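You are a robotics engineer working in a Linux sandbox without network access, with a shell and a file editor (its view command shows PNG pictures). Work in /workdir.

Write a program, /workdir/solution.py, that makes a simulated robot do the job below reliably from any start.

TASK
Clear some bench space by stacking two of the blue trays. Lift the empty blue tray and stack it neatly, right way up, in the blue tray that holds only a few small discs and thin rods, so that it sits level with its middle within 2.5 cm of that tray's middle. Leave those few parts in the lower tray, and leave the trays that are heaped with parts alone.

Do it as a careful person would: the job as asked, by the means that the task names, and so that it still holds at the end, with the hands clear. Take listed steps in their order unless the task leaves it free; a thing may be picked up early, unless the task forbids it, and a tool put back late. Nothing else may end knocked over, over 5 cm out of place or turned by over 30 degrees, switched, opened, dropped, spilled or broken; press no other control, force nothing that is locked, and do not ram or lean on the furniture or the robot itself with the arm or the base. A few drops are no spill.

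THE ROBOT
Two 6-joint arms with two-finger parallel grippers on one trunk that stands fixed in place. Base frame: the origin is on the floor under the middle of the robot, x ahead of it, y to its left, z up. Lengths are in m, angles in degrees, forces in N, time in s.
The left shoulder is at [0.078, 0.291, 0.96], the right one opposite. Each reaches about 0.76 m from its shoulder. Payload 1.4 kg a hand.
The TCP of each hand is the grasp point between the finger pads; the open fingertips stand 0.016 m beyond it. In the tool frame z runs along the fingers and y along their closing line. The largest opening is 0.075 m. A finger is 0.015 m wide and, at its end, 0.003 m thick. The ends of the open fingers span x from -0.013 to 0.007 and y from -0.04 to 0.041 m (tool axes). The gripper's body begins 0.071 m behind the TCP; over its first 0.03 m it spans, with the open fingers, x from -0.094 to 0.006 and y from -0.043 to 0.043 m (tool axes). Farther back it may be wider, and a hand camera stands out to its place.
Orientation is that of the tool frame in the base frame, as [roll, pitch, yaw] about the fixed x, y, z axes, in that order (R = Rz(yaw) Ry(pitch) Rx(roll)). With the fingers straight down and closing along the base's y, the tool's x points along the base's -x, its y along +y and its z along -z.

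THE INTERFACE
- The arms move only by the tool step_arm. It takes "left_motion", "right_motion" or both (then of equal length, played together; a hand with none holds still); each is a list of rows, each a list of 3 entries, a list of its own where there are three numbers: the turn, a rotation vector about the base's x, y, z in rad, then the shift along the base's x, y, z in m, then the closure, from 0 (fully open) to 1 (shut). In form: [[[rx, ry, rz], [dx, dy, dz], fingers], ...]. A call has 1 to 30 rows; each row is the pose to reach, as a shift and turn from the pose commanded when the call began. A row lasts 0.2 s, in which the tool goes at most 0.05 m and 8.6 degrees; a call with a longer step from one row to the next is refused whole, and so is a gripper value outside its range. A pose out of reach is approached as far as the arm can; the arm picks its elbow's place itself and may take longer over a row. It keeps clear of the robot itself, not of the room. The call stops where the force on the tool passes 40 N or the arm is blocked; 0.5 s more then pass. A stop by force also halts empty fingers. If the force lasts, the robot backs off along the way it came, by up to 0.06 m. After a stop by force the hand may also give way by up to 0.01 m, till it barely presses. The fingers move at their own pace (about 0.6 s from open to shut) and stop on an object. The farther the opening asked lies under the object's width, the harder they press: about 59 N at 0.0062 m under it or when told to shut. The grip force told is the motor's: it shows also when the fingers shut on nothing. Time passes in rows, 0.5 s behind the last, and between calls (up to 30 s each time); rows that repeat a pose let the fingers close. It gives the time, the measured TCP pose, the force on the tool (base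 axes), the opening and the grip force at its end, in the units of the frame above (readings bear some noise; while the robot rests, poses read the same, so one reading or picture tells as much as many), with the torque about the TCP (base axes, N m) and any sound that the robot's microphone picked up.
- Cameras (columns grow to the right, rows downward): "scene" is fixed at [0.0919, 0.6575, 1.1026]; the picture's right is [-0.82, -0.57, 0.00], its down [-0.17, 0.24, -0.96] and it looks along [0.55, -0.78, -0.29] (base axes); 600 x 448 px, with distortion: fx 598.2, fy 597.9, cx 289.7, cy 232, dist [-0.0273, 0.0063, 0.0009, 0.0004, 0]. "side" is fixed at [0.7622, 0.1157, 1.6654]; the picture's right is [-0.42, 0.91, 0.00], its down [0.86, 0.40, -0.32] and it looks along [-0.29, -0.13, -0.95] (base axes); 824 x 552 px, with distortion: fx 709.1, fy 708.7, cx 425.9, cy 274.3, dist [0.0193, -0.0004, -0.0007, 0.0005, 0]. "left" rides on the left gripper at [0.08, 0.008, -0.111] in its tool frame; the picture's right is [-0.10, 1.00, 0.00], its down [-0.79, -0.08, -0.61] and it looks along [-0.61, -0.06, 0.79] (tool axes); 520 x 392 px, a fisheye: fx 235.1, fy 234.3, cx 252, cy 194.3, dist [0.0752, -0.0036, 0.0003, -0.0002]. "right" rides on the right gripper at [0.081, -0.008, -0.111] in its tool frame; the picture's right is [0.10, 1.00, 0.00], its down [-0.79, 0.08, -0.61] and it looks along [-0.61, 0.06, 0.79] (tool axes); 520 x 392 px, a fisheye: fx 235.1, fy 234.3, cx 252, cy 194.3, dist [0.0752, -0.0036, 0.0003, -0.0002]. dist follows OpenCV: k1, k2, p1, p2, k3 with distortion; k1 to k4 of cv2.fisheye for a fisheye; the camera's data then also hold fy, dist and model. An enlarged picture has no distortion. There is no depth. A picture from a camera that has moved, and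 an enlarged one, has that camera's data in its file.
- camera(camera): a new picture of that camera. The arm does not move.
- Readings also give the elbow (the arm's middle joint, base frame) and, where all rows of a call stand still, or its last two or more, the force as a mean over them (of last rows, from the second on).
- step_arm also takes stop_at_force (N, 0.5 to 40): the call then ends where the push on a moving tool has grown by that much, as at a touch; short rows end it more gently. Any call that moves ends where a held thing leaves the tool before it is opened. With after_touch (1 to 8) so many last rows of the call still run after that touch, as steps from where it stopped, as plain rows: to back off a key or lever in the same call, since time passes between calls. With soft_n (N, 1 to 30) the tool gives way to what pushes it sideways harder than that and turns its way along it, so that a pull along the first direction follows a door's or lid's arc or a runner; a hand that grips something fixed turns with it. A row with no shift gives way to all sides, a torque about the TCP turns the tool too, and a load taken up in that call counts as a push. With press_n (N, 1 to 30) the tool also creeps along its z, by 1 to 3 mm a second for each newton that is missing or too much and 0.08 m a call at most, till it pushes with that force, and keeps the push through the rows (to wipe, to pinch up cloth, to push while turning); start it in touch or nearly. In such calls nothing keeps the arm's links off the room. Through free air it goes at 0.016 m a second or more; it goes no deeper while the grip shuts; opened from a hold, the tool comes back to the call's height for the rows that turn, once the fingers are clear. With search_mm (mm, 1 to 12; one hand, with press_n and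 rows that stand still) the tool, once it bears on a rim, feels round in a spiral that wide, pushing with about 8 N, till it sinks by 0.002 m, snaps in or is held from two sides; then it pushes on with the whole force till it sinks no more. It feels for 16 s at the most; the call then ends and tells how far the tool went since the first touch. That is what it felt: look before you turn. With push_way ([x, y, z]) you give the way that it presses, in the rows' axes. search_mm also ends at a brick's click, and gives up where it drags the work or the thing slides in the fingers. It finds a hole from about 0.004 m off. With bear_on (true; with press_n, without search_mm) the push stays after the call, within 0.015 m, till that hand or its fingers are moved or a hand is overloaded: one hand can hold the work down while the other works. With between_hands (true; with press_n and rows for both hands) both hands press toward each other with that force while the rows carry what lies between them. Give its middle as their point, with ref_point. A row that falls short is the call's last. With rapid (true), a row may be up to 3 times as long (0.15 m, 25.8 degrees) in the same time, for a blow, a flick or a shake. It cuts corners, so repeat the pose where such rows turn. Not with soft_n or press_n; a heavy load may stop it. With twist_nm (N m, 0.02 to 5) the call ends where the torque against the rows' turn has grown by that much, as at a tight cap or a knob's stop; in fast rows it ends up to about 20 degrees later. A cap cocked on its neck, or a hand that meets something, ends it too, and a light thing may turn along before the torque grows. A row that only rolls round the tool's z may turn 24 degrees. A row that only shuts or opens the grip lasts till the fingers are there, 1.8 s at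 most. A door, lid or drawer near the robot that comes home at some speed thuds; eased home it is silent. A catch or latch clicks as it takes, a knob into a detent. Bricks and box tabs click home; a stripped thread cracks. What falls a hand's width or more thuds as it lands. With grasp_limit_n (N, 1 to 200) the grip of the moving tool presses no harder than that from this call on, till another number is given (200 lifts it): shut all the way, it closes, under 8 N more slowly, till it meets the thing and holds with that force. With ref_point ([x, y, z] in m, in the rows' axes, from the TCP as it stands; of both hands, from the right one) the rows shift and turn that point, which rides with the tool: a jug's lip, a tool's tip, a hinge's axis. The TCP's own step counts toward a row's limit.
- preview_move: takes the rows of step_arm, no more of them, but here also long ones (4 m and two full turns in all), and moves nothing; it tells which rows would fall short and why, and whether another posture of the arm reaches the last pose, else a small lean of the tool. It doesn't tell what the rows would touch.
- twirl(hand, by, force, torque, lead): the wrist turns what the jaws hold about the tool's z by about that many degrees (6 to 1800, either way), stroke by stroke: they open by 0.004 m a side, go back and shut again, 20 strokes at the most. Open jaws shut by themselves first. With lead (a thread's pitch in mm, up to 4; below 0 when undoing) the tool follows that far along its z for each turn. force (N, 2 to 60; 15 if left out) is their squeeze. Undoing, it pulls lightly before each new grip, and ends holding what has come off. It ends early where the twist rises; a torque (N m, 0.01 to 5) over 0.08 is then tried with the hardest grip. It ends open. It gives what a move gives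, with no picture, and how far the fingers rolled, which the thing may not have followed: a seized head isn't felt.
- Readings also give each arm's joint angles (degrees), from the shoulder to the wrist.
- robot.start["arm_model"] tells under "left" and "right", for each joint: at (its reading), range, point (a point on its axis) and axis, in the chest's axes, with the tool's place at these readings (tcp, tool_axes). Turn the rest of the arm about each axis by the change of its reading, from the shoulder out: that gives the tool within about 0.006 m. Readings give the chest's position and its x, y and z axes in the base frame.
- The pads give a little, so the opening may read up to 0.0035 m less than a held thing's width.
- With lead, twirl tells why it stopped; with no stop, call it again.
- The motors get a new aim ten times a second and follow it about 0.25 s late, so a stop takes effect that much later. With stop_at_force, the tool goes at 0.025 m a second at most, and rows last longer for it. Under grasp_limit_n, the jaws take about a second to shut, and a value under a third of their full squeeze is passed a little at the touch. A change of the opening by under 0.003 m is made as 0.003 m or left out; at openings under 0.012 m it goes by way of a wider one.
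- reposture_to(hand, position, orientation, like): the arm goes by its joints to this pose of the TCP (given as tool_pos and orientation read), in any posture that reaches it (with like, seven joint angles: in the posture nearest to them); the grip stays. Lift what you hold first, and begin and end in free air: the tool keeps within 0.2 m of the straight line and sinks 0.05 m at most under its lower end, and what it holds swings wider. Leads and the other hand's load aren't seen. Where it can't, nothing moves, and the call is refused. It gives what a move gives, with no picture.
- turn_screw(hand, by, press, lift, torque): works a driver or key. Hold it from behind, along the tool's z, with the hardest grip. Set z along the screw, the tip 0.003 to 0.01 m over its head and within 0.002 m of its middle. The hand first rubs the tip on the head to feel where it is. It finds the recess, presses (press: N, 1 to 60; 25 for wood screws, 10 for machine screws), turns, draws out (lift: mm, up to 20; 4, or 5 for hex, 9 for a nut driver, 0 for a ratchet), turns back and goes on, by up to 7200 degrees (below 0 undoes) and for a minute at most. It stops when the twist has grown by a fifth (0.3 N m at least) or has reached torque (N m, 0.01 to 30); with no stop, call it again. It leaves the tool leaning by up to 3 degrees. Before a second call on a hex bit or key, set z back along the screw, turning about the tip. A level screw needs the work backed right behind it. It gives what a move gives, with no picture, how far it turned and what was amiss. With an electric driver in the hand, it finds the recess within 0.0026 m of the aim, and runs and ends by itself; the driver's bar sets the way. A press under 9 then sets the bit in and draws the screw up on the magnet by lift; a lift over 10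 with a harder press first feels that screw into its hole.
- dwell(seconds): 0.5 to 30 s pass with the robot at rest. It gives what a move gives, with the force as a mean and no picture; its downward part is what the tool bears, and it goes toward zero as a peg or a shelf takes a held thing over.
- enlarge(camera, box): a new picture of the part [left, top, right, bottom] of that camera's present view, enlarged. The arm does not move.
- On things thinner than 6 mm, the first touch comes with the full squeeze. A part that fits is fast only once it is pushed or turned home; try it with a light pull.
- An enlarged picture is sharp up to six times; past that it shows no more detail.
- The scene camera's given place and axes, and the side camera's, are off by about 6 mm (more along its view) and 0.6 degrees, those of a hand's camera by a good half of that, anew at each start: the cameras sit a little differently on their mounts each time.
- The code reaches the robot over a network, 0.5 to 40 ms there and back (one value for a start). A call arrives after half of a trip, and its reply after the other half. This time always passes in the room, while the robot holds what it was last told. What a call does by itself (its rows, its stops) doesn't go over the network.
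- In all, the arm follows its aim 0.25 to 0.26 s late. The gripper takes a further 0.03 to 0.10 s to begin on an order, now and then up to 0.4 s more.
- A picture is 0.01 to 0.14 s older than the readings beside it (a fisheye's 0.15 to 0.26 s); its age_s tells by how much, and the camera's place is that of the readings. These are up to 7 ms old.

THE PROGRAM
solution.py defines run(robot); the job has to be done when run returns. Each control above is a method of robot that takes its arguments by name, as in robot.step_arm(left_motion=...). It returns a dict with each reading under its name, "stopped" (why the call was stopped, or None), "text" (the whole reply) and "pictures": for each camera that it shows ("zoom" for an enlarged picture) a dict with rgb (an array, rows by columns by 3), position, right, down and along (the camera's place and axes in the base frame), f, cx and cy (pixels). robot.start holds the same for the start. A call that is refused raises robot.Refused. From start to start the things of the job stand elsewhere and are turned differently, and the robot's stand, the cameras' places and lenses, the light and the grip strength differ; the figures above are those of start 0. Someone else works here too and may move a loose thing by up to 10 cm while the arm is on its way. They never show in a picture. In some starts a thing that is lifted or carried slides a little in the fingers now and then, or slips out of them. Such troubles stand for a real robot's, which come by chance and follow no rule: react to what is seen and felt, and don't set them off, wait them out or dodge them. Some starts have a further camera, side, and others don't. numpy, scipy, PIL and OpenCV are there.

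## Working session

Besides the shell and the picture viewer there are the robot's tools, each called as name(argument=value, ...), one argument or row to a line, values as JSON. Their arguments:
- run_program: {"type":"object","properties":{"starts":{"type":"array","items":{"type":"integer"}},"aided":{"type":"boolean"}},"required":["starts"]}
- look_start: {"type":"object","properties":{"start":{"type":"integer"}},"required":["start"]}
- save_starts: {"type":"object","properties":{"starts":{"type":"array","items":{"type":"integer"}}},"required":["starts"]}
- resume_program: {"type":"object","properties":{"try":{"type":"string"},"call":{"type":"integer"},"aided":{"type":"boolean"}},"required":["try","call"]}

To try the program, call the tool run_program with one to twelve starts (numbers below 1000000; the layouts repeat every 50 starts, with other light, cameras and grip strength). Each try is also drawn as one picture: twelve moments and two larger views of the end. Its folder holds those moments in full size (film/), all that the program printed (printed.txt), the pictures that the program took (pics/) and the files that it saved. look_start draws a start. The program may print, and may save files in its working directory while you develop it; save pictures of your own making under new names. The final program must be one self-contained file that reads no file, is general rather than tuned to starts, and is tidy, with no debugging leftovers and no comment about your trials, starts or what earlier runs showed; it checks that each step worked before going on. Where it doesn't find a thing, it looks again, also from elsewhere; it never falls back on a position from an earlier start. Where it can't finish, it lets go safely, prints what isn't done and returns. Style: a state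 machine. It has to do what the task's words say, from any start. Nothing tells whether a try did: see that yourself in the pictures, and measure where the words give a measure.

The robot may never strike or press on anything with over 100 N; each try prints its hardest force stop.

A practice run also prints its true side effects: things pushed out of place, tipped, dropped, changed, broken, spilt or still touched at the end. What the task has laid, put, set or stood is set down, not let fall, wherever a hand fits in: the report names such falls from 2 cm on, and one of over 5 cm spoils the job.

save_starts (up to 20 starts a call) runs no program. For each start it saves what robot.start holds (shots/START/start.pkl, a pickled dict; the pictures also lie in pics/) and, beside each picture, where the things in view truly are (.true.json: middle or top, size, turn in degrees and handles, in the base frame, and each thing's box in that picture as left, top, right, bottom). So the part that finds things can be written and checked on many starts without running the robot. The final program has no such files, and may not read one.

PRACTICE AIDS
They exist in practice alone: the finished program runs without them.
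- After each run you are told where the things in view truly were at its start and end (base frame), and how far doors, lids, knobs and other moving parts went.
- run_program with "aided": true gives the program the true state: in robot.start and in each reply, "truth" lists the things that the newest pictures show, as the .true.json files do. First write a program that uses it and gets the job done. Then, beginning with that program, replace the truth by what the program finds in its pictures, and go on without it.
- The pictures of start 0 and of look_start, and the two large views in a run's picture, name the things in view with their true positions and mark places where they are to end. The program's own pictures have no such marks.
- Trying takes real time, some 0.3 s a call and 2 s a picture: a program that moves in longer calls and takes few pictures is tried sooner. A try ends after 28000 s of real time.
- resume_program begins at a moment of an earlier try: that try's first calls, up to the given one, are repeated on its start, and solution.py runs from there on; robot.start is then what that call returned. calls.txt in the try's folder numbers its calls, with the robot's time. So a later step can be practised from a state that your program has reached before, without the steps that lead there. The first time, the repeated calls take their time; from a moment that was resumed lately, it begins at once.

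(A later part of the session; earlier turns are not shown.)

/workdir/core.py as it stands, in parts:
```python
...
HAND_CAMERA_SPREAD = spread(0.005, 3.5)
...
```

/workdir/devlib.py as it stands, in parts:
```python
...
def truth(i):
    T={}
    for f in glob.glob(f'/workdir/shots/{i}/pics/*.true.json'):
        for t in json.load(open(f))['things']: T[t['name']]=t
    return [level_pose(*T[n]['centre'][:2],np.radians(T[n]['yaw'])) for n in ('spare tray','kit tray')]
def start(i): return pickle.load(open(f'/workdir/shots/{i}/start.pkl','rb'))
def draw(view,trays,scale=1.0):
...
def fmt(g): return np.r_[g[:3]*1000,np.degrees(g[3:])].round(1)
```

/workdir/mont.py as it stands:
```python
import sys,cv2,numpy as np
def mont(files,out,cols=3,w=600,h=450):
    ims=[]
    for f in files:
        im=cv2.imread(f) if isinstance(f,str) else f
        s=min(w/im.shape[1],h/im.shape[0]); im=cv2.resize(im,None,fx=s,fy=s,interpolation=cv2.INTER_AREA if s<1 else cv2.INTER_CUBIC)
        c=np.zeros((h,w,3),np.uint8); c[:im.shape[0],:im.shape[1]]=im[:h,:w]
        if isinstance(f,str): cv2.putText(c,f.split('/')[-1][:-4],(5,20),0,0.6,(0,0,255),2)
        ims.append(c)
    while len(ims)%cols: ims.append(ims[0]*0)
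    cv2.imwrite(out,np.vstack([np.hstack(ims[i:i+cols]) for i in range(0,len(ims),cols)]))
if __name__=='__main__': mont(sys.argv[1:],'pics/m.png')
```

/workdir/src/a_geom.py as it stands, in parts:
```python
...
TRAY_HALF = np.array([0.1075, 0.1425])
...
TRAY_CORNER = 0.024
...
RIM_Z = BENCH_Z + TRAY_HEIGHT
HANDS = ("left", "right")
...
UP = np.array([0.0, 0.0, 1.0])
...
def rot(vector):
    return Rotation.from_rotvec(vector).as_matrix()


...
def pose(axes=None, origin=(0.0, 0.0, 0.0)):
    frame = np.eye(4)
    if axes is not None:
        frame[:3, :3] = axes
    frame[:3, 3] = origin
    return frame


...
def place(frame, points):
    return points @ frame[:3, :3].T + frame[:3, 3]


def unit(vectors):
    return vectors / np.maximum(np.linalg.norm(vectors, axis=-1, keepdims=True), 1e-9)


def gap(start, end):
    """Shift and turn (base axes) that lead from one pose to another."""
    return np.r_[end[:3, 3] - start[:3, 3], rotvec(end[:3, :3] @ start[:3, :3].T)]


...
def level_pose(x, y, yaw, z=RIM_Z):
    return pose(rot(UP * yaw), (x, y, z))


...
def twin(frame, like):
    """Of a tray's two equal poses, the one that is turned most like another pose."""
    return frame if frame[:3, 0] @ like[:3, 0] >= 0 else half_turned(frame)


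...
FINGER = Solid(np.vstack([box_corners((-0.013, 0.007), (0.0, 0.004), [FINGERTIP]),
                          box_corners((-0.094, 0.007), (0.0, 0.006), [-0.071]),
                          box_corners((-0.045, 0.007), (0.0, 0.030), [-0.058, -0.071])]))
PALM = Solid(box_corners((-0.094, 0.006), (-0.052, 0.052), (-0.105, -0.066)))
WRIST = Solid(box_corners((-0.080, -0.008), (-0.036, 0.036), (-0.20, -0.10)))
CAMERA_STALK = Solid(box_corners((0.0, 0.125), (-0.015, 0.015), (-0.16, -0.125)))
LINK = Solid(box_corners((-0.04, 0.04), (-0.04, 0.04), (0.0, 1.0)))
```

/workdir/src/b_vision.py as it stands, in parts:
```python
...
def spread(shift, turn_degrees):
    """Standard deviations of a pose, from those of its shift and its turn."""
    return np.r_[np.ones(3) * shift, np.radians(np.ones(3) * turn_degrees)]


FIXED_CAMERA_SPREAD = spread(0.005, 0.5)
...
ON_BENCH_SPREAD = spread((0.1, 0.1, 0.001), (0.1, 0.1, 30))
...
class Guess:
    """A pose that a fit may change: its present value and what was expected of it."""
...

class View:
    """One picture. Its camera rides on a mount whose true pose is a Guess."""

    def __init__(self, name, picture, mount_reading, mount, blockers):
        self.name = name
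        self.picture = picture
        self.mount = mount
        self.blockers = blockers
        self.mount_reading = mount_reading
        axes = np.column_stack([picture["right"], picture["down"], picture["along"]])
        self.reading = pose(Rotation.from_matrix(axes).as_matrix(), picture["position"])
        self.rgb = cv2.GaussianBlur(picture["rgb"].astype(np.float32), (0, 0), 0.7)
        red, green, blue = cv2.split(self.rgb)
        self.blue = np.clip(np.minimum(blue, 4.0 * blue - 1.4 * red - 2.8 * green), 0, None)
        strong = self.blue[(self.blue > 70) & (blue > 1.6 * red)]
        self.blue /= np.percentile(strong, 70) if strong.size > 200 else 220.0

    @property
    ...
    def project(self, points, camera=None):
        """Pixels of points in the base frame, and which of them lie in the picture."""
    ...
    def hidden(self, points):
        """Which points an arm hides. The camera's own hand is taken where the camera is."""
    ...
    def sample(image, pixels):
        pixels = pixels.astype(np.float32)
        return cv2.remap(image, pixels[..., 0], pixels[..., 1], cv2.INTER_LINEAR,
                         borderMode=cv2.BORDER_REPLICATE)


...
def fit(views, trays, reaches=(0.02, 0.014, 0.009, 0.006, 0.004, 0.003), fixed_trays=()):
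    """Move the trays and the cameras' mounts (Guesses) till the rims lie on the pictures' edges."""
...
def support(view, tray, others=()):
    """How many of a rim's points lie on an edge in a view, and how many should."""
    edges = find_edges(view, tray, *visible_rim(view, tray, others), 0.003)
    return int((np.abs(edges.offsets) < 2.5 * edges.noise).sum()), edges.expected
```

View /workdir/pics/m.png

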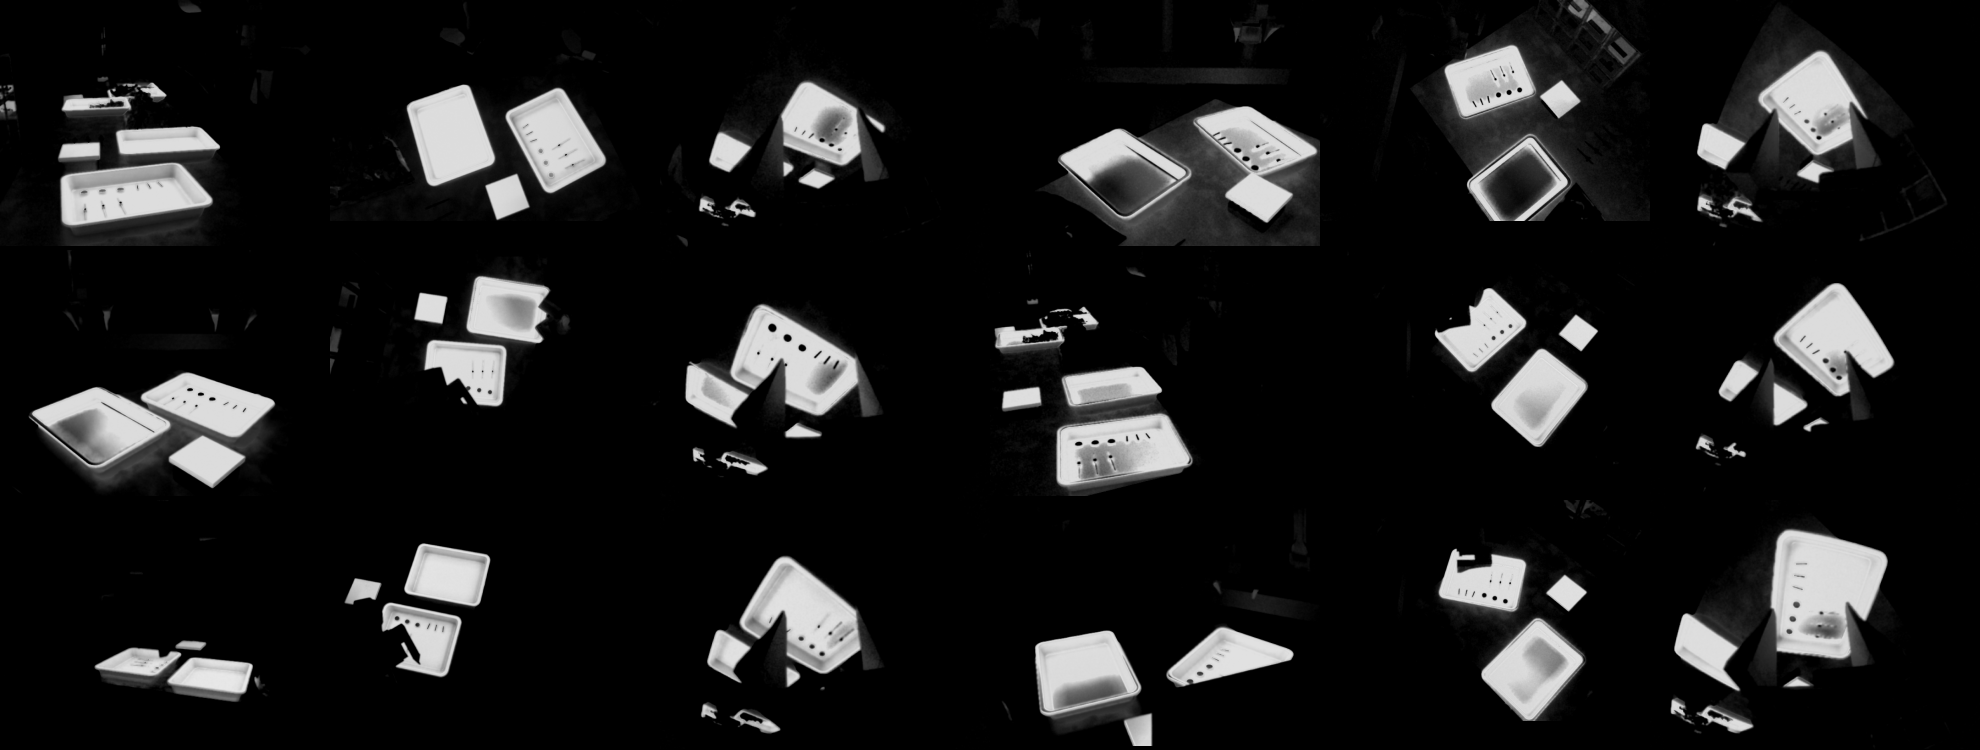

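```bash
cd /workdir; cat > t2.py <<'E'
from devlib import *
for i in [15,12,7,17,1,27,26,2,16,9,28]:
    s=start(i); S,K=truth(i)
    for n in ['scene','side','left']:
        v=View(n,s['pictures'][n],np.eye(4),Guess(np.eye(4),HAND_CAMERA_SPREAD),[])
        rgb=v.rgb.reshape(-1,3); r,g,b=rgb.T
        tray=(b>225)&(b-r>45)
        o=rgb[tray]; 
        if len(o)<50: print(i,n,'none'); continue
        o=o[np.argsort(o[:,1])]
        bench=rgb[(g>r+15)&(g>b-12)&(b<235)]; bench=bench[np.argsort(bench[:,2])]
        print(i,n,'tray',o[[len(o)//2,int(len(o)*.9),int(len(o)*.99)]].astype(int).tolist(),'bench',bench[[len(bench)//2,int(len(bench)*.98)]].astype(int).tolist() if len(bench) else None)
E
python3 t2.py; python3 mont.py shots/15/pics/000_{scene,side,left}.png shots/12/pics/000_scene.png shots/17/pics/000_side.png shots/7/pics/000_scene.png
```

```text
15 scene tray [[96, 216, 254], [153, 254, 254], [166, 254, 254]] bench [[104, 151, 153], [149, 197, 202]]
15 side tray [[129, 219, 254], [199, 254, 254], [196, 254, 254]] bench [[114, 158, 163], [179, 222, 217]]
15 left tray [[107, 171, 243], [164, 200, 241], [173, 217, 242]] bench [[78, 108, 113], [107, 138, 147]]
12 scene tray [[94, 187, 254], [141, 238, 254], [164, 252, 254]] bench [[88, 128, 129], [202, 229, 220]]
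12 side tray [[102, 170, 247], [140, 211, 243], [157, 219, 244]] bench [[92, 123, 115], [123, 156, 151]]
12 left tray [[100, 186, 253], [161, 220, 253], [181, 233, 254]] bench [[114, 139, 131], [159, 177, 167]]
7 scene tray [[121, 200, 250], [138, 233, 253], [157, 242, 254]] bench [[97, 127, 126], [105, 155, 162]]
7 side tray [[108, 184, 227], [168, 202, 237], [184, 212, 242]] bench [[94, 120, 110], [130, 153, 140]]
7 left tray [[87, 175, 254], [149, 202, 253], [175, 223, 253]] bench [[101, 125, 120], [138, 159, 151]]
17 scene tray [[77, 159, 234], [112, 193, 246], [114, 197, 247]] bench [[71, 115, 107], [134, 162, 159]]
17 side tray [[113, 199, 254], [194, 246, 254], [205, 254, 254]] bench [[101, 139, 134], [170, 194, 184]]
17 left tray [[83, 164, 240], [131, 196, 247], [176, 216, 247]] bench [[89, 109, 111], [113, 143, 146]]
1 scene tray [[56, 154, 253], [78, 184, 252], [87, 192, 253]] bench [[75, 108, 94], [97, 127, 114]]
1 side tray [[108, 187, 254], [140, 233, 254], [152, 241, 254]] bench [[100, 120, 115], [133, 170, 153]]
1 left tray [[115, 184, 245], [183, 232, 254], [205, 244, 254]] bench [[97, 122, 113], [113, 144, 131]]
27 scene tray [[77, 160, 254], [164, 216, 246], [187, 225, 246]] bench [[118, 139, 131], [161, 178, 169]]
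27 side tray [[101, 188, 244], [143, 214, 241], [162, 226, 246]] bench [[112, 140, 129], [188, 204, 195]]
27 left tray [[74, 159, 249], [159, 198, 248], [184, 224, 254]] bench [[91, 117, 114], [113, 138, 137]]
26 scene tray [[67, 145, 254], [141, 200, 254], [160, 210, 254]] bench [[78, 105, 101], [141, 159, 154]]
26 side tray [[73, 150, 232], [93, 166, 225], [101, 173, 228]] bench [[77, 103, 94], [105, 120, 108]]
26 left tray [[83, 159, 254], [109, 191, 254], [179, 211, 248]] bench [[76, 105, 102], [111, 134, 132]]
2 scene none
2 side tray [[86, 167, 253], [114, 203, 254], [141, 216, 254]] bench [[79, 114, 110], [137, 167, 152]]
2 left tray [[70, 161, 254], [161, 200, 253], [170, 226, 253]] bench [[88, 113, 114], [103, 130, 135]]
16 scene tray [[64, 131, 235], [72, 150, 253], [107, 170, 253]] bench [[67, 84, 71], [107, 122, 106]]
16 side tray [[84, 141, 238], [96, 150, 238], [127, 167, 228]] bench [[63, 78, 67], [94, 110, 94]]
16 left tray [[81, 156, 253], [158, 182, 232], [173, 203, 249]] bench [[66, 85, 71], [93, 109, 94]]
9 scene none
9 side tray [[64, 149, 253], [90, 173, 254], [105, 182, 252]] bench [[78, 98, 97], [107, 130, 119]]
9 left tray [[84, 162, 254], [134, 191, 254], [196, 208, 246]] bench [[87, 107, 100], [99, 127, 122]]
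28 scene tray [[105, 199, 248], [124, 230, 254], [138, 240, 254]] bench [[95, 142, 121], [90, 138, 142]]
28 side tray [[65, 144, 254], [139, 183, 251], [166, 205, 254]] bench [[97, 124, 115], [151, 167, 150]]
28 left tray [[88, 158, 252], [113, 180, 252], [170, 196, 238]] bench [[75, 108, 98], [86, 117, 125]]
```

View /workdir/pics/m.png

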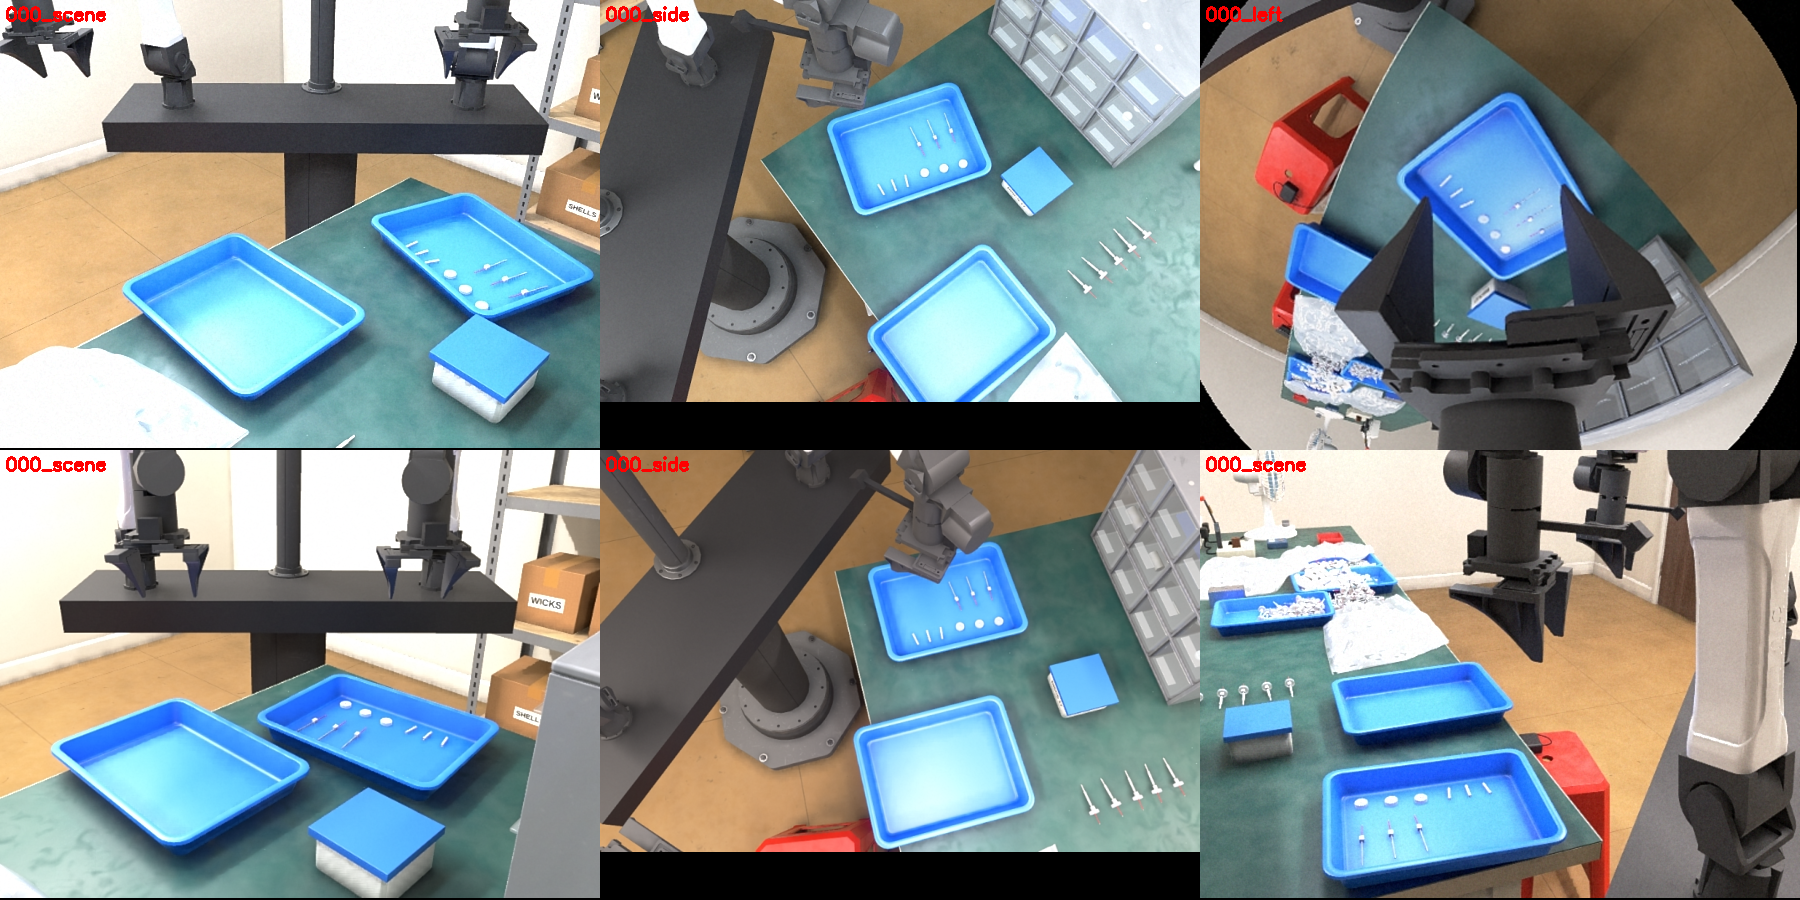

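```bash
cd /workdir; python3 - <<'E'
s=open('src/b_vision.py').read()
s=s.replace('''        red, green, blue = cv2.split(self.rgb)
        self.blue = np.clip(np.minimum(blue, 4.0 * blue - 1.4 * red - 2.8 * green), 0, None)
        strong = self.blue[(self.blue > 70) & (blue > 1.6 * red)]
        self.blue /= np.percentile(strong, 70) if strong.size > 200 else 220.0
''','''        self.blue = tray_blue(self.rgb)
''')
s=s.replace('''class View:
''','''def tray_blue(rgb):
    """About 1 on the lit faces of a blue tray, even overexposed ones, and about 0 elsewhere."""
    red, green, blue = cv2.split(rgb)
    plain = 4.0 * blue - 1.4 * red - 2.8 * green
    clipped = np.clip((blue - 215) / 25, 0, 1) * (7.0 * (blue - red) - 70)
    measure = np.clip(np.maximum(plain, clipped), 0, blue)
    strong = measure[(measure > 70) & (blue > 1.6 * red)]
    return measure / np.float32(np.percentile(strong, 70) if strong.size > 200 else 220)


class View:
''')
s+='''

def rim_template(yaw, cell):
    """A mask that counts for blue just inside a rim's outline and against blue just outside it."""
    ticks = np.arange(-0.2, 0.2 + cell / 2, cell)
    local = np.abs(np.dstack(np.meshgrid(ticks, ticks, indexing="ij")) @ rot(UP * yaw)[:2, :2])
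    past = local - (TRAY_HALF - TRAY_CORNER)
    distance = np.linalg.norm(np.maximum(past, 0), axis=2) + np.minimum(past.max(axis=2), 0) - TRAY_CORNER
    inside, outside = (distance < 0) & (distance > -0.022), (distance > 0) & (distance < 0.018)
    return (inside / inside.sum() - outside / outside.sum()).astype(np.float32) / 2


def tray_candidates(view, height=RIM_Z, cell=0.006):
    """Rough poses of whatever looks like a level tray on the bench before the robot."""
    grid = np.dstack(np.meshgrid(np.arange(0.0, 1.1, cell), np.arange(-0.65, 0.75, cell), indexing="ij"))
    points = np.c_[grid.reshape(-1, 2), np.full(grid[..., 0].size, height)]
    pixels, seen = view.project(points)
    blue = view.sample(view.blue, pixels.reshape(grid.shape)).ravel()
    doubtful = seen & (blue < 0.6)
    seen[doubtful] = ~view.hidden(points[doubtful])
    evidence = (seen * np.clip(4 * (blue - 0.55), -1, 1)).reshape(grid.shape[:2]).astype(np.float32)
    yaws = np.radians(np.arange(0, 180, 6))
    scores = np.stack([cv2.filter2D(evidence, -1, rim_template(yaw, cell), borderType=cv2.BORDER_CONSTANT)
                       for yaw in yaws])
    found = []
    while len(found) < 5 and scores.max() > 0.22:
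        k, i, j = np.unravel_index(scores.argmax(), scores.shape)
        found.append(level_pose(*grid[i, j], yaws[k], height))
        scores[:, np.linalg.norm(grid - grid[i, j], axis=2) < 0.13] = 0
    return found
'''
open('src/b_vision.py','w').write(s)
E
cat > src/c_arm.py <<'E'


# -------------------------------------------------------------------------------------- arms

def tool_pose(readings, hand):
    axes = Rotation.from_euler("xyz", readings[hand + "_orientation"], degrees=True).as_matrix()
    return pose(axes, readings[hand + "_tool_pos"])


class Kinematics:
    """An arm's joints, from the model in robot.start. Angles are in radians."""

    def __init__(self, start, hand):
        model = start["arm_model"][hand]
        chest = pose(np.array(start["chest axes"], float).T, start["chest position"])
        self.moving = [k for k, (low, high) in enumerate(model["range"]) if high > low]
        self.zero = np.radians(model["at"])[self.moving]
        self.low, self.high = np.radians(model["range"])[self.moving].T
        self.points = place(chest, np.array(model["point"])[self.moving])
        self.axes = unit(np.array(model["axis"])[self.moving] @ chest[:3, :3].T)
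        self.tool = chest @ pose(Rotation.from_matrix(np.array(model["tool_axes"]).T).as_matrix(), model["tcp"])

    def forward(self, angles):
        """Tool poses, and each joint's place and axis, for rows of joint angles."""
        frames = np.tile(np.eye(4), (len(angles), 1, 1))
        points, axes = [], []
        for k, (point, axis) in enumerate(zip(self.points, self.axes)):
            points.append(frames[:, :3, :3] @ point + frames[:, :3, 3])
            axes.append(frames[:, :3, :3] @ axis)
            joint = np.tile(np.eye(4), (len(angles), 1, 1))
            joint[:, :3, :3] = rot(np.outer(angles[:, k] - self.zero[k], axis))
            joint[:, :3, 3] = point - joint[:, :3, :3] @ point
            frames = frames @ joint
        return frames @ self.tool, np.stack(points, axis=1), np.stack(axes, axis=1)

    def blockers(self, readings, hand):
        """The solids of this arm, each with its pose."""
        tool, half = tool_pose(readings, hand), readings[hand + "_gripper_width"] / 2
        mirror = np.diag([1.0, -1.0, 1.0, 1.0])
        finger = pose(origin=(0, half, 0))
        parts = [(FINGER, tool @ finger), (FINGER, tool @ mirror @ finger),
                 (PALM, tool), (WRIST, tool), (CAMERA_STALK, tool)]
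        joints = self.forward(np.radians(readings[hand + "_joint angles"])[None, self.moving])[1][0]
        for a, b in zip(joints[:4], joints[1:5]):
            length = np.linalg.norm(b - a)
            turn = Rotation.align_vectors([b - a], [UP])[0].as_matrix()
            parts += [(LINK, pose(turn, a + (b - a) * share))
                      for share in np.linspace(0, 1, int(length / 0.07) + 2)]
        return [(hand, solid, frame) for solid, frame in parts]
E
sed -i 's/^LINK = .*/LINK = Solid(box_corners((-0.04, 0.04), (-0.04, 0.04), (-0.04, 0.04)))/' src/a_geom.py
cat >> devlib.py <<'E'
def mkview(s,n,pic=None,kins=None):
    kins=kins or {h:Kinematics(s,h) for h in HANDS}
    bl=sum([kins[h].blockers(s,h) for h in HANDS],[])
    pic=pic or s['pictures'][n]
    m=tool_pose(s,n) if n in HANDS else pose(origin=pic['position'])
    return View(n,pic,m,Guess(m,HAND_CAMERA_SPREAD if n in HANDS else FIXED_CAMERA_SPREAD),bl)
E
cat > t3.py <<'E'
from devlib import *
from mont import mont
ims=[]
for i in map(int,sys.argv[1:]):
    s=start(i); S,K=truth(i)
    for n in ['scene','side','left','right']:
        v=mkview(s,n); t0=time.time()
        c=tray_candidates(v); t1=time.time()
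        out=[]
        for p in c:
            v.mount.pose=v.mount.expected; g=Guess(p,ON_BENCH_SPREAD); fit([v],[g],(0.03,0.02,0.014,0.009,0.006,0.004,0.003))
            T=min((S,K),key=lambda T:np.linalg.norm(T[:2,3]-g.pose[:2,3]))
            out.append(f"{'S' if T is S else 'K'}{support(v,g.pose)}{fmt(gap(T,twin(g.pose,T)))[[0,1,5]]}")
        v.mount.pose=v.mount.expected
        gs=[Guess(T,spread(0.0005,0.3)) for T in (S,K)]; fit([v],gs,(0.03,0.03,0.02,0.014,0.009,0.006,0.004,0.003))
        print(i,n,'%.1f %.1f'%(t1-t0,time.time()-t1),' '.join(out),'| E',fmt(gap(v.mount.expected,v.mount.pose)),[support(v,g.pose,[o.pose for o in gs if o is not g]) for g in gs])
        ims.append(draw(v,[g.pose for g in gs]))
mont(ims[:12],'pics/m.png',cols=4,w=520,h=400)
E
python3 t3.py 0 15 27 1 2 3 4 9 16
```

```text
0 scene 0.2 0.2 K(136, 136)[-5.3 -3.5  0.5] S(136, 136)[-7.6 -1.3  0.4] S(60, 136)[ 98.4 114.5  -1.3] K(47, 136)[-72.9 -92.7   0.2] S(91, 136)[ 558.  -332.2  -89.7] | E [ 6.3  2.9  2.1 -0.2 -0.1 -0.1] [(135, 136), (136, 136)]
0 side 0.2 0.2 K(136, 136)[ 9.4 -0.9  0.4] S(136, 136)[ 1.3  1.4 -0.1] S(12, 107)[109.6 137.7  13.5] S(54, 136)[-42.  -40.4  -0.3] K(42, 136)[-62.2 -90.7   0.5] | E [-2.2  1.6 -7.1 -0.3  0.1 -0. ] [(136, 136), (136, 136)]
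0 left 0.2 0.1 K(74, 74)[-3.2 -4.8  1.1] S(59, 59)[  33.3 -107.4   89.3] | E [ 2.3  5.8 -3.9  2.6 -0.6  0.1] [(48, 48), (73, 73)]
0 right 0.1 0.1 K(132, 132)[-23.5   2.5   4.9] S(47, 49)[-2.4 15.5  4.5] | E [-2.3  6.1  4.6 -0.3 -2.2 -4.3] [(47, 49), (136, 136)]
15 scene 0.2 0.2 S(112, 136)[-12.3  18.2   1.3] K(128, 136)[ 7.  -3.8 -0.1] S(32, 136)[-88.4 -72.9   2. ] | E [ 1.3 -7.2  3.1 -0.5 -0.2 -0.1] [(134, 136), (98, 136)]
15 side 0.2 0.2 K(136, 136)[-0.9 -5.7 -0.4] S(113, 113)[-1.9 -4.7  0. ] K(36, 136)[-125.7  -70.7   -0.5] | E [-0.3  1.6  3.3  0.3 -0.3 -0.1] [(112, 112), (136, 136)]
15 left 0.1 0.1 K(99, 99)[2.4 4.7 2.1] S(54, 54)[14.8 20.1  2.9] | E [-1.4  1.5  3.1  0.5  1.  -2.8] [(55, 55), (101, 101)]
15 right 0.1 0.1 S(51, 56)[-47.3 -13.1   4.9] K(106, 106)[-63.2 -10.1   4.7] | E [ 2.5  8.   5.4  3.2  0.8 -5. ] [(56, 56), (98, 108)]
27 scene 0.1 0.2 S(136, 136)[7.7 5.1 0.4] K(82, 136)[8.3 1.6 0.3] S(50, 129)[67.3 69.   0.4] S(57, 136)[-30.2 -30.3   0.5] K(26, 136)[-129.    26.4   -0.2] | E [-3.7 -4.8 -2.3 -0.2 -0.7 -0.4] [(136, 136), (77, 136)]
27 side 0.2 0.2 S(131, 131)[9.6 2.7 0. ] K(105, 105)[ 2.2 -1.6 -0.5] S(50, 136)[62.6 60.5  0.1] K(34, 136)[160.9 -37.   -0.6] S(47, 107)[-54.1 -57.3   0. ] | E [-2.  -0.7  2.2 -0.1  0.1  0.1] [(131, 131), (107, 107)]
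27 left 0.1 0.1 K(94, 94)[  6.  -15.9  -4.3] S(79, 84)[  -2.8 -109.3   83.5] K(37, 85)[-92.2  16.5  -4.3] | E [-2.7 10.9  6.6  1.9  5.1  3.9] [(69, 69), (93, 93)]
27 right 0.1 0.1 K(98, 136)[107.7  61.2  85. ] S(43, 43)[23.7 -3.3 -1.6] S(52, 55)[378.6 350.5  87.9] | E [ 7.1  1.8  4.6 -1.5  3.8  2.4] [(38, 38), (82, 99)]
1 scene 0.2 0.2 S(136, 136)[ 5.8 -0.6 -0. ] K(136, 136)[ 5.1 -6.8 -0. ] K(40, 136)[  90.9 -110.     0.3] S(43, 117)[132.5 125.2   5. ] K(57, 136)[-36.4  42.   -0.1] | E [-3.7 -0.6 -0.1  0.6  0.  -0.1] [(136, 136), (136, 136)]
1 side 0.2 0.2 S(136, 136)[-10.8   1.3   0.2] K(136, 136)[-7.8  0.2  0.2] S(47, 118)[114.8 120.1  -2.9] S(52, 136)[-56.9 -45.6   0.4] K(39, 116)[-89.8  96.8   0.1] | E [ 2.8 -0.5  2.7 -0.1 -0.3 -0.2] [(136, 136), (136, 136)]
1 left 0.1 0.1 K(95, 95)[-5.5  4.7  2.2] S(49, 49)[ 6.6 11.3  2.3] | E [ 4.4  1.4 -1.   0.8 -2.3 -2.4] [(49, 49), (95, 95)]
1 right 0.1 0.1 K(94, 136)[ 73.3  39.6 -87.8] S(56, 56)[-1.2 -7.1  0.7] S(36, 67)[186.1 184.6  -0.8] | E [ 3.7  1.7  4.8 -0.3  2.5 -0.1] [(56, 56), (91, 95)]
2 scene 0.2 0.2 S(136, 136)[ 9.1  7.5 -0.2] K(131, 136)[ 21.1 -11.8  -0. ] S(56, 136)[-36.6 -50.4  -0.7] S(34, 114)[138.4 140.5   9.3] | E [-3.  -4.3  6.2  0.  -0.1  0.4] [(136, 136), (134, 136)]
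2 side 0.2 0.2 K(136, 136)[ 0.2 -5.7  0.1] S(136, 136)[ 5.1 -5.4  0.2] S(47, 136)[123.4 118.1  -0.1] K(48, 136)[-52.5 -81.9  -0.1] K(50, 136)[47.  61.9  0.1] | E [-0.8  0.2 -3.5  0.1 -0.1 -0.2] [(136, 136), (135, 135)]
2 left 0.1 0.1 K(102, 102)[-1.   9.   4.8] S(57, 57)[20.8 25.7  5. ] K(50, 108)[39.4 75.   5.2] | E [ 1.   3.9  6.8  2.5 -0.5 -5.1] [(57, 57), (103, 103)]
2 right 0.1 0.1 S(82, 82)[-18.3 -13.7   2.7] K(54, 54)[-32.6 -48.6   2.3] S(36, 99)[116.6 124.2   3.6] | E [ 6.1  6.2  7.6  2.5  4.9 -1.8] [(83, 83), (57, 57)]
3 scene 0.2 0.1 K(134, 136)[ -3.9 -22.5   0.7] S(121, 136)[-10.  -28.2  -0.4] | E [-0.8  7.6 -2.4 -0.2  0.3 -0.7] [(115, 136), (135, 136)]
3 side 0.2 0.2 S(136, 136)[-3.9  5.6  0.2] K(97, 97)[-2.9  0.7 -0.5] S(44, 136)[136.9 137.4  -2.8] S(54, 136)[-49.7 -42.6   0.2] K(37, 130)[-103.8  -76.2   -0.4] | E [ 1.  -0.5 -3.9 -0.1 -0.  -0.1] [(136, 136), (97, 97)]
3 left 0.1 0.2 K(109, 109)[-2.8  2.4  0.3] S(67, 67)[-0.4  7.6  1.3] K(41, 100)[-55.8 -37.4   0.2] K(37, 108)[74.  64.9  0.2] S(37, 100)[-81.4 -74.5   0.5] | E [ 3.1 -0.3 -1.1 -1.5 -0.2 -0.9] [(67, 67), (108, 108)]
3 right 0.1 0.1 K(118, 118)[ 29.3 -20.4  -4.7] S(48, 53)[ -1.8 -45.8  -3.7] K(54, 136)[109.   30.   -4.4] | E [6.6 4.8 3.7 0.7 1.1 3.5] [(52, 53), (111, 120)]
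4 scene 0.1 0.2 S(136, 136)[-0.9 -1.5  0.2] K(136, 136)[ 1.4 -6.5  0.1] K(58, 136)[-68.9  14.6   0.1] S(52, 136)[-52.7 -53.4   0.3] K(22, 136)[176.2 -62.8  -3.3] | E [ 3.4 -0.1  1.5  0.1 -0.7 -0.2] [(136, 136), (136, 136)]
4 side 0.2 0.2 S(136, 136)[ 4.3 15.2 -0.1] K(80, 80)[ 6.2 15.7  0.3] S(17, 136)[127.4 152.7  10. ] S(53, 136)[-45.3 -34.1  -0.2] | E [-1.5 -5.1 -9.  -0.5  0.4 -0.1] [(136, 136), (76, 76)]
4 left 0.2 0.1 K(110, 110)[-0.1 -8.8  2.3] S(50, 50)[ 52.7 -93.8 -89.3] K(35, 89)[-133.7   17.5    2.7] | E [-0.8 12.2 -2.6  1.5  3.1 -2.2] [(54, 54), (110, 110)]
4 right 0.2 0.1 K(96, 96)[-9.1 -2.   1.5] S(38, 41)[0.  6.1 0.9] S(14, 89)[ -57.  -120.5  -89.6] K(54, 128)[-81.6  16.4   1.2] | E [ 1.4  2.   6.6 -0.5  1.3 -1.4] [(38, 40), (96, 96)]
9 scene 0.2 0.2 K(134, 136)[  7.3 -10.6   0.2] S(126, 126)[ 8.4 -8.5 -0. ] S(40, 132)[155.5 127.2 -10.4] | E [-5.3 10.9  1.5 -0.2  0.2 -0.1] [(127, 127), (134, 136)]
9 side 0.2 0.2 S(136, 136)[-4.5 -3.   0.3] K(96, 97)[-4.1 -3.4  0.1] S(52, 136)[-55.7 -53.5   0.2] S(48, 136)[56.2 59.9  0.4] K(26, 124)[ -81.5 -130.3   -0. ] | E [ 2.3  1.5 -2.   0.1 -0.  -0.2] [(136, 136), (95, 96)]
9 left 0.1 0.1 K(64, 64)[-5.9 -6.  -1.5] S(62, 62)[-14.1  -9.3  -1.4] | E [ 5.4  1.1 -1.3  0.5  0.2  1.5] [(62, 62), (64, 64)]
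9 right 0.1 0.1 S(77, 77)[-18.    0.9   1.8] K(70, 70)[-32.3 -14.5   1.3] S(26, 96)[100.6 134.8  10.3] | E [ 7.  -0.3  4.5  2.1  0.8 -1.4] [(77, 77), (72, 72)]
16 scene 0.2 0.2 S(134, 136)[-1.6  0.1 -0. ] K(104, 107)[ -6.5 -13.   -0.2] K(44, 94)[71.6 57.5 -1.6] S(63, 136)[-36.7 -31.8   0. ] K(105, 109)[ -9.  -14.5  -0.1] | E [ 0.1 -0.7  3.5 -0.  -0.4 -0. ] [(135, 136), (99, 99)]
16 side 0.2 0.2 S(136, 136)[2.9 5.  0.2] K(86, 86)[1.2 7.  0.3] S(53, 136)[-49.2 -45.5   0.1] S(53, 136)[55.8 59.   0.2] K(38, 108)[-74.8 -66.5   0.2] | E [-1.6 -1.  -2.6 -0.3  0.2 -0.2] [(136, 136), (88, 88)]
16 left 0.1 0.1 K(94, 94)[ 5.5 -6.9  0.3] S(56, 56)[ 35.5 -86.1  88.8] | E [-4.2  7.4  3.2 -0.2  4.1 -0.5] [(49, 49), (94, 94)]
16 right 0.1 0.1 K(122, 122)[ 7.3  0.6 -0.8] S(54, 55)[-3.1 21.7 -0.8] K(34, 136)[160.4 144.5  79.8] | E [-0.5 -6.4 -1.3 -3.6 -5.1  0.7] [(55, 55), (122, 122)]
```

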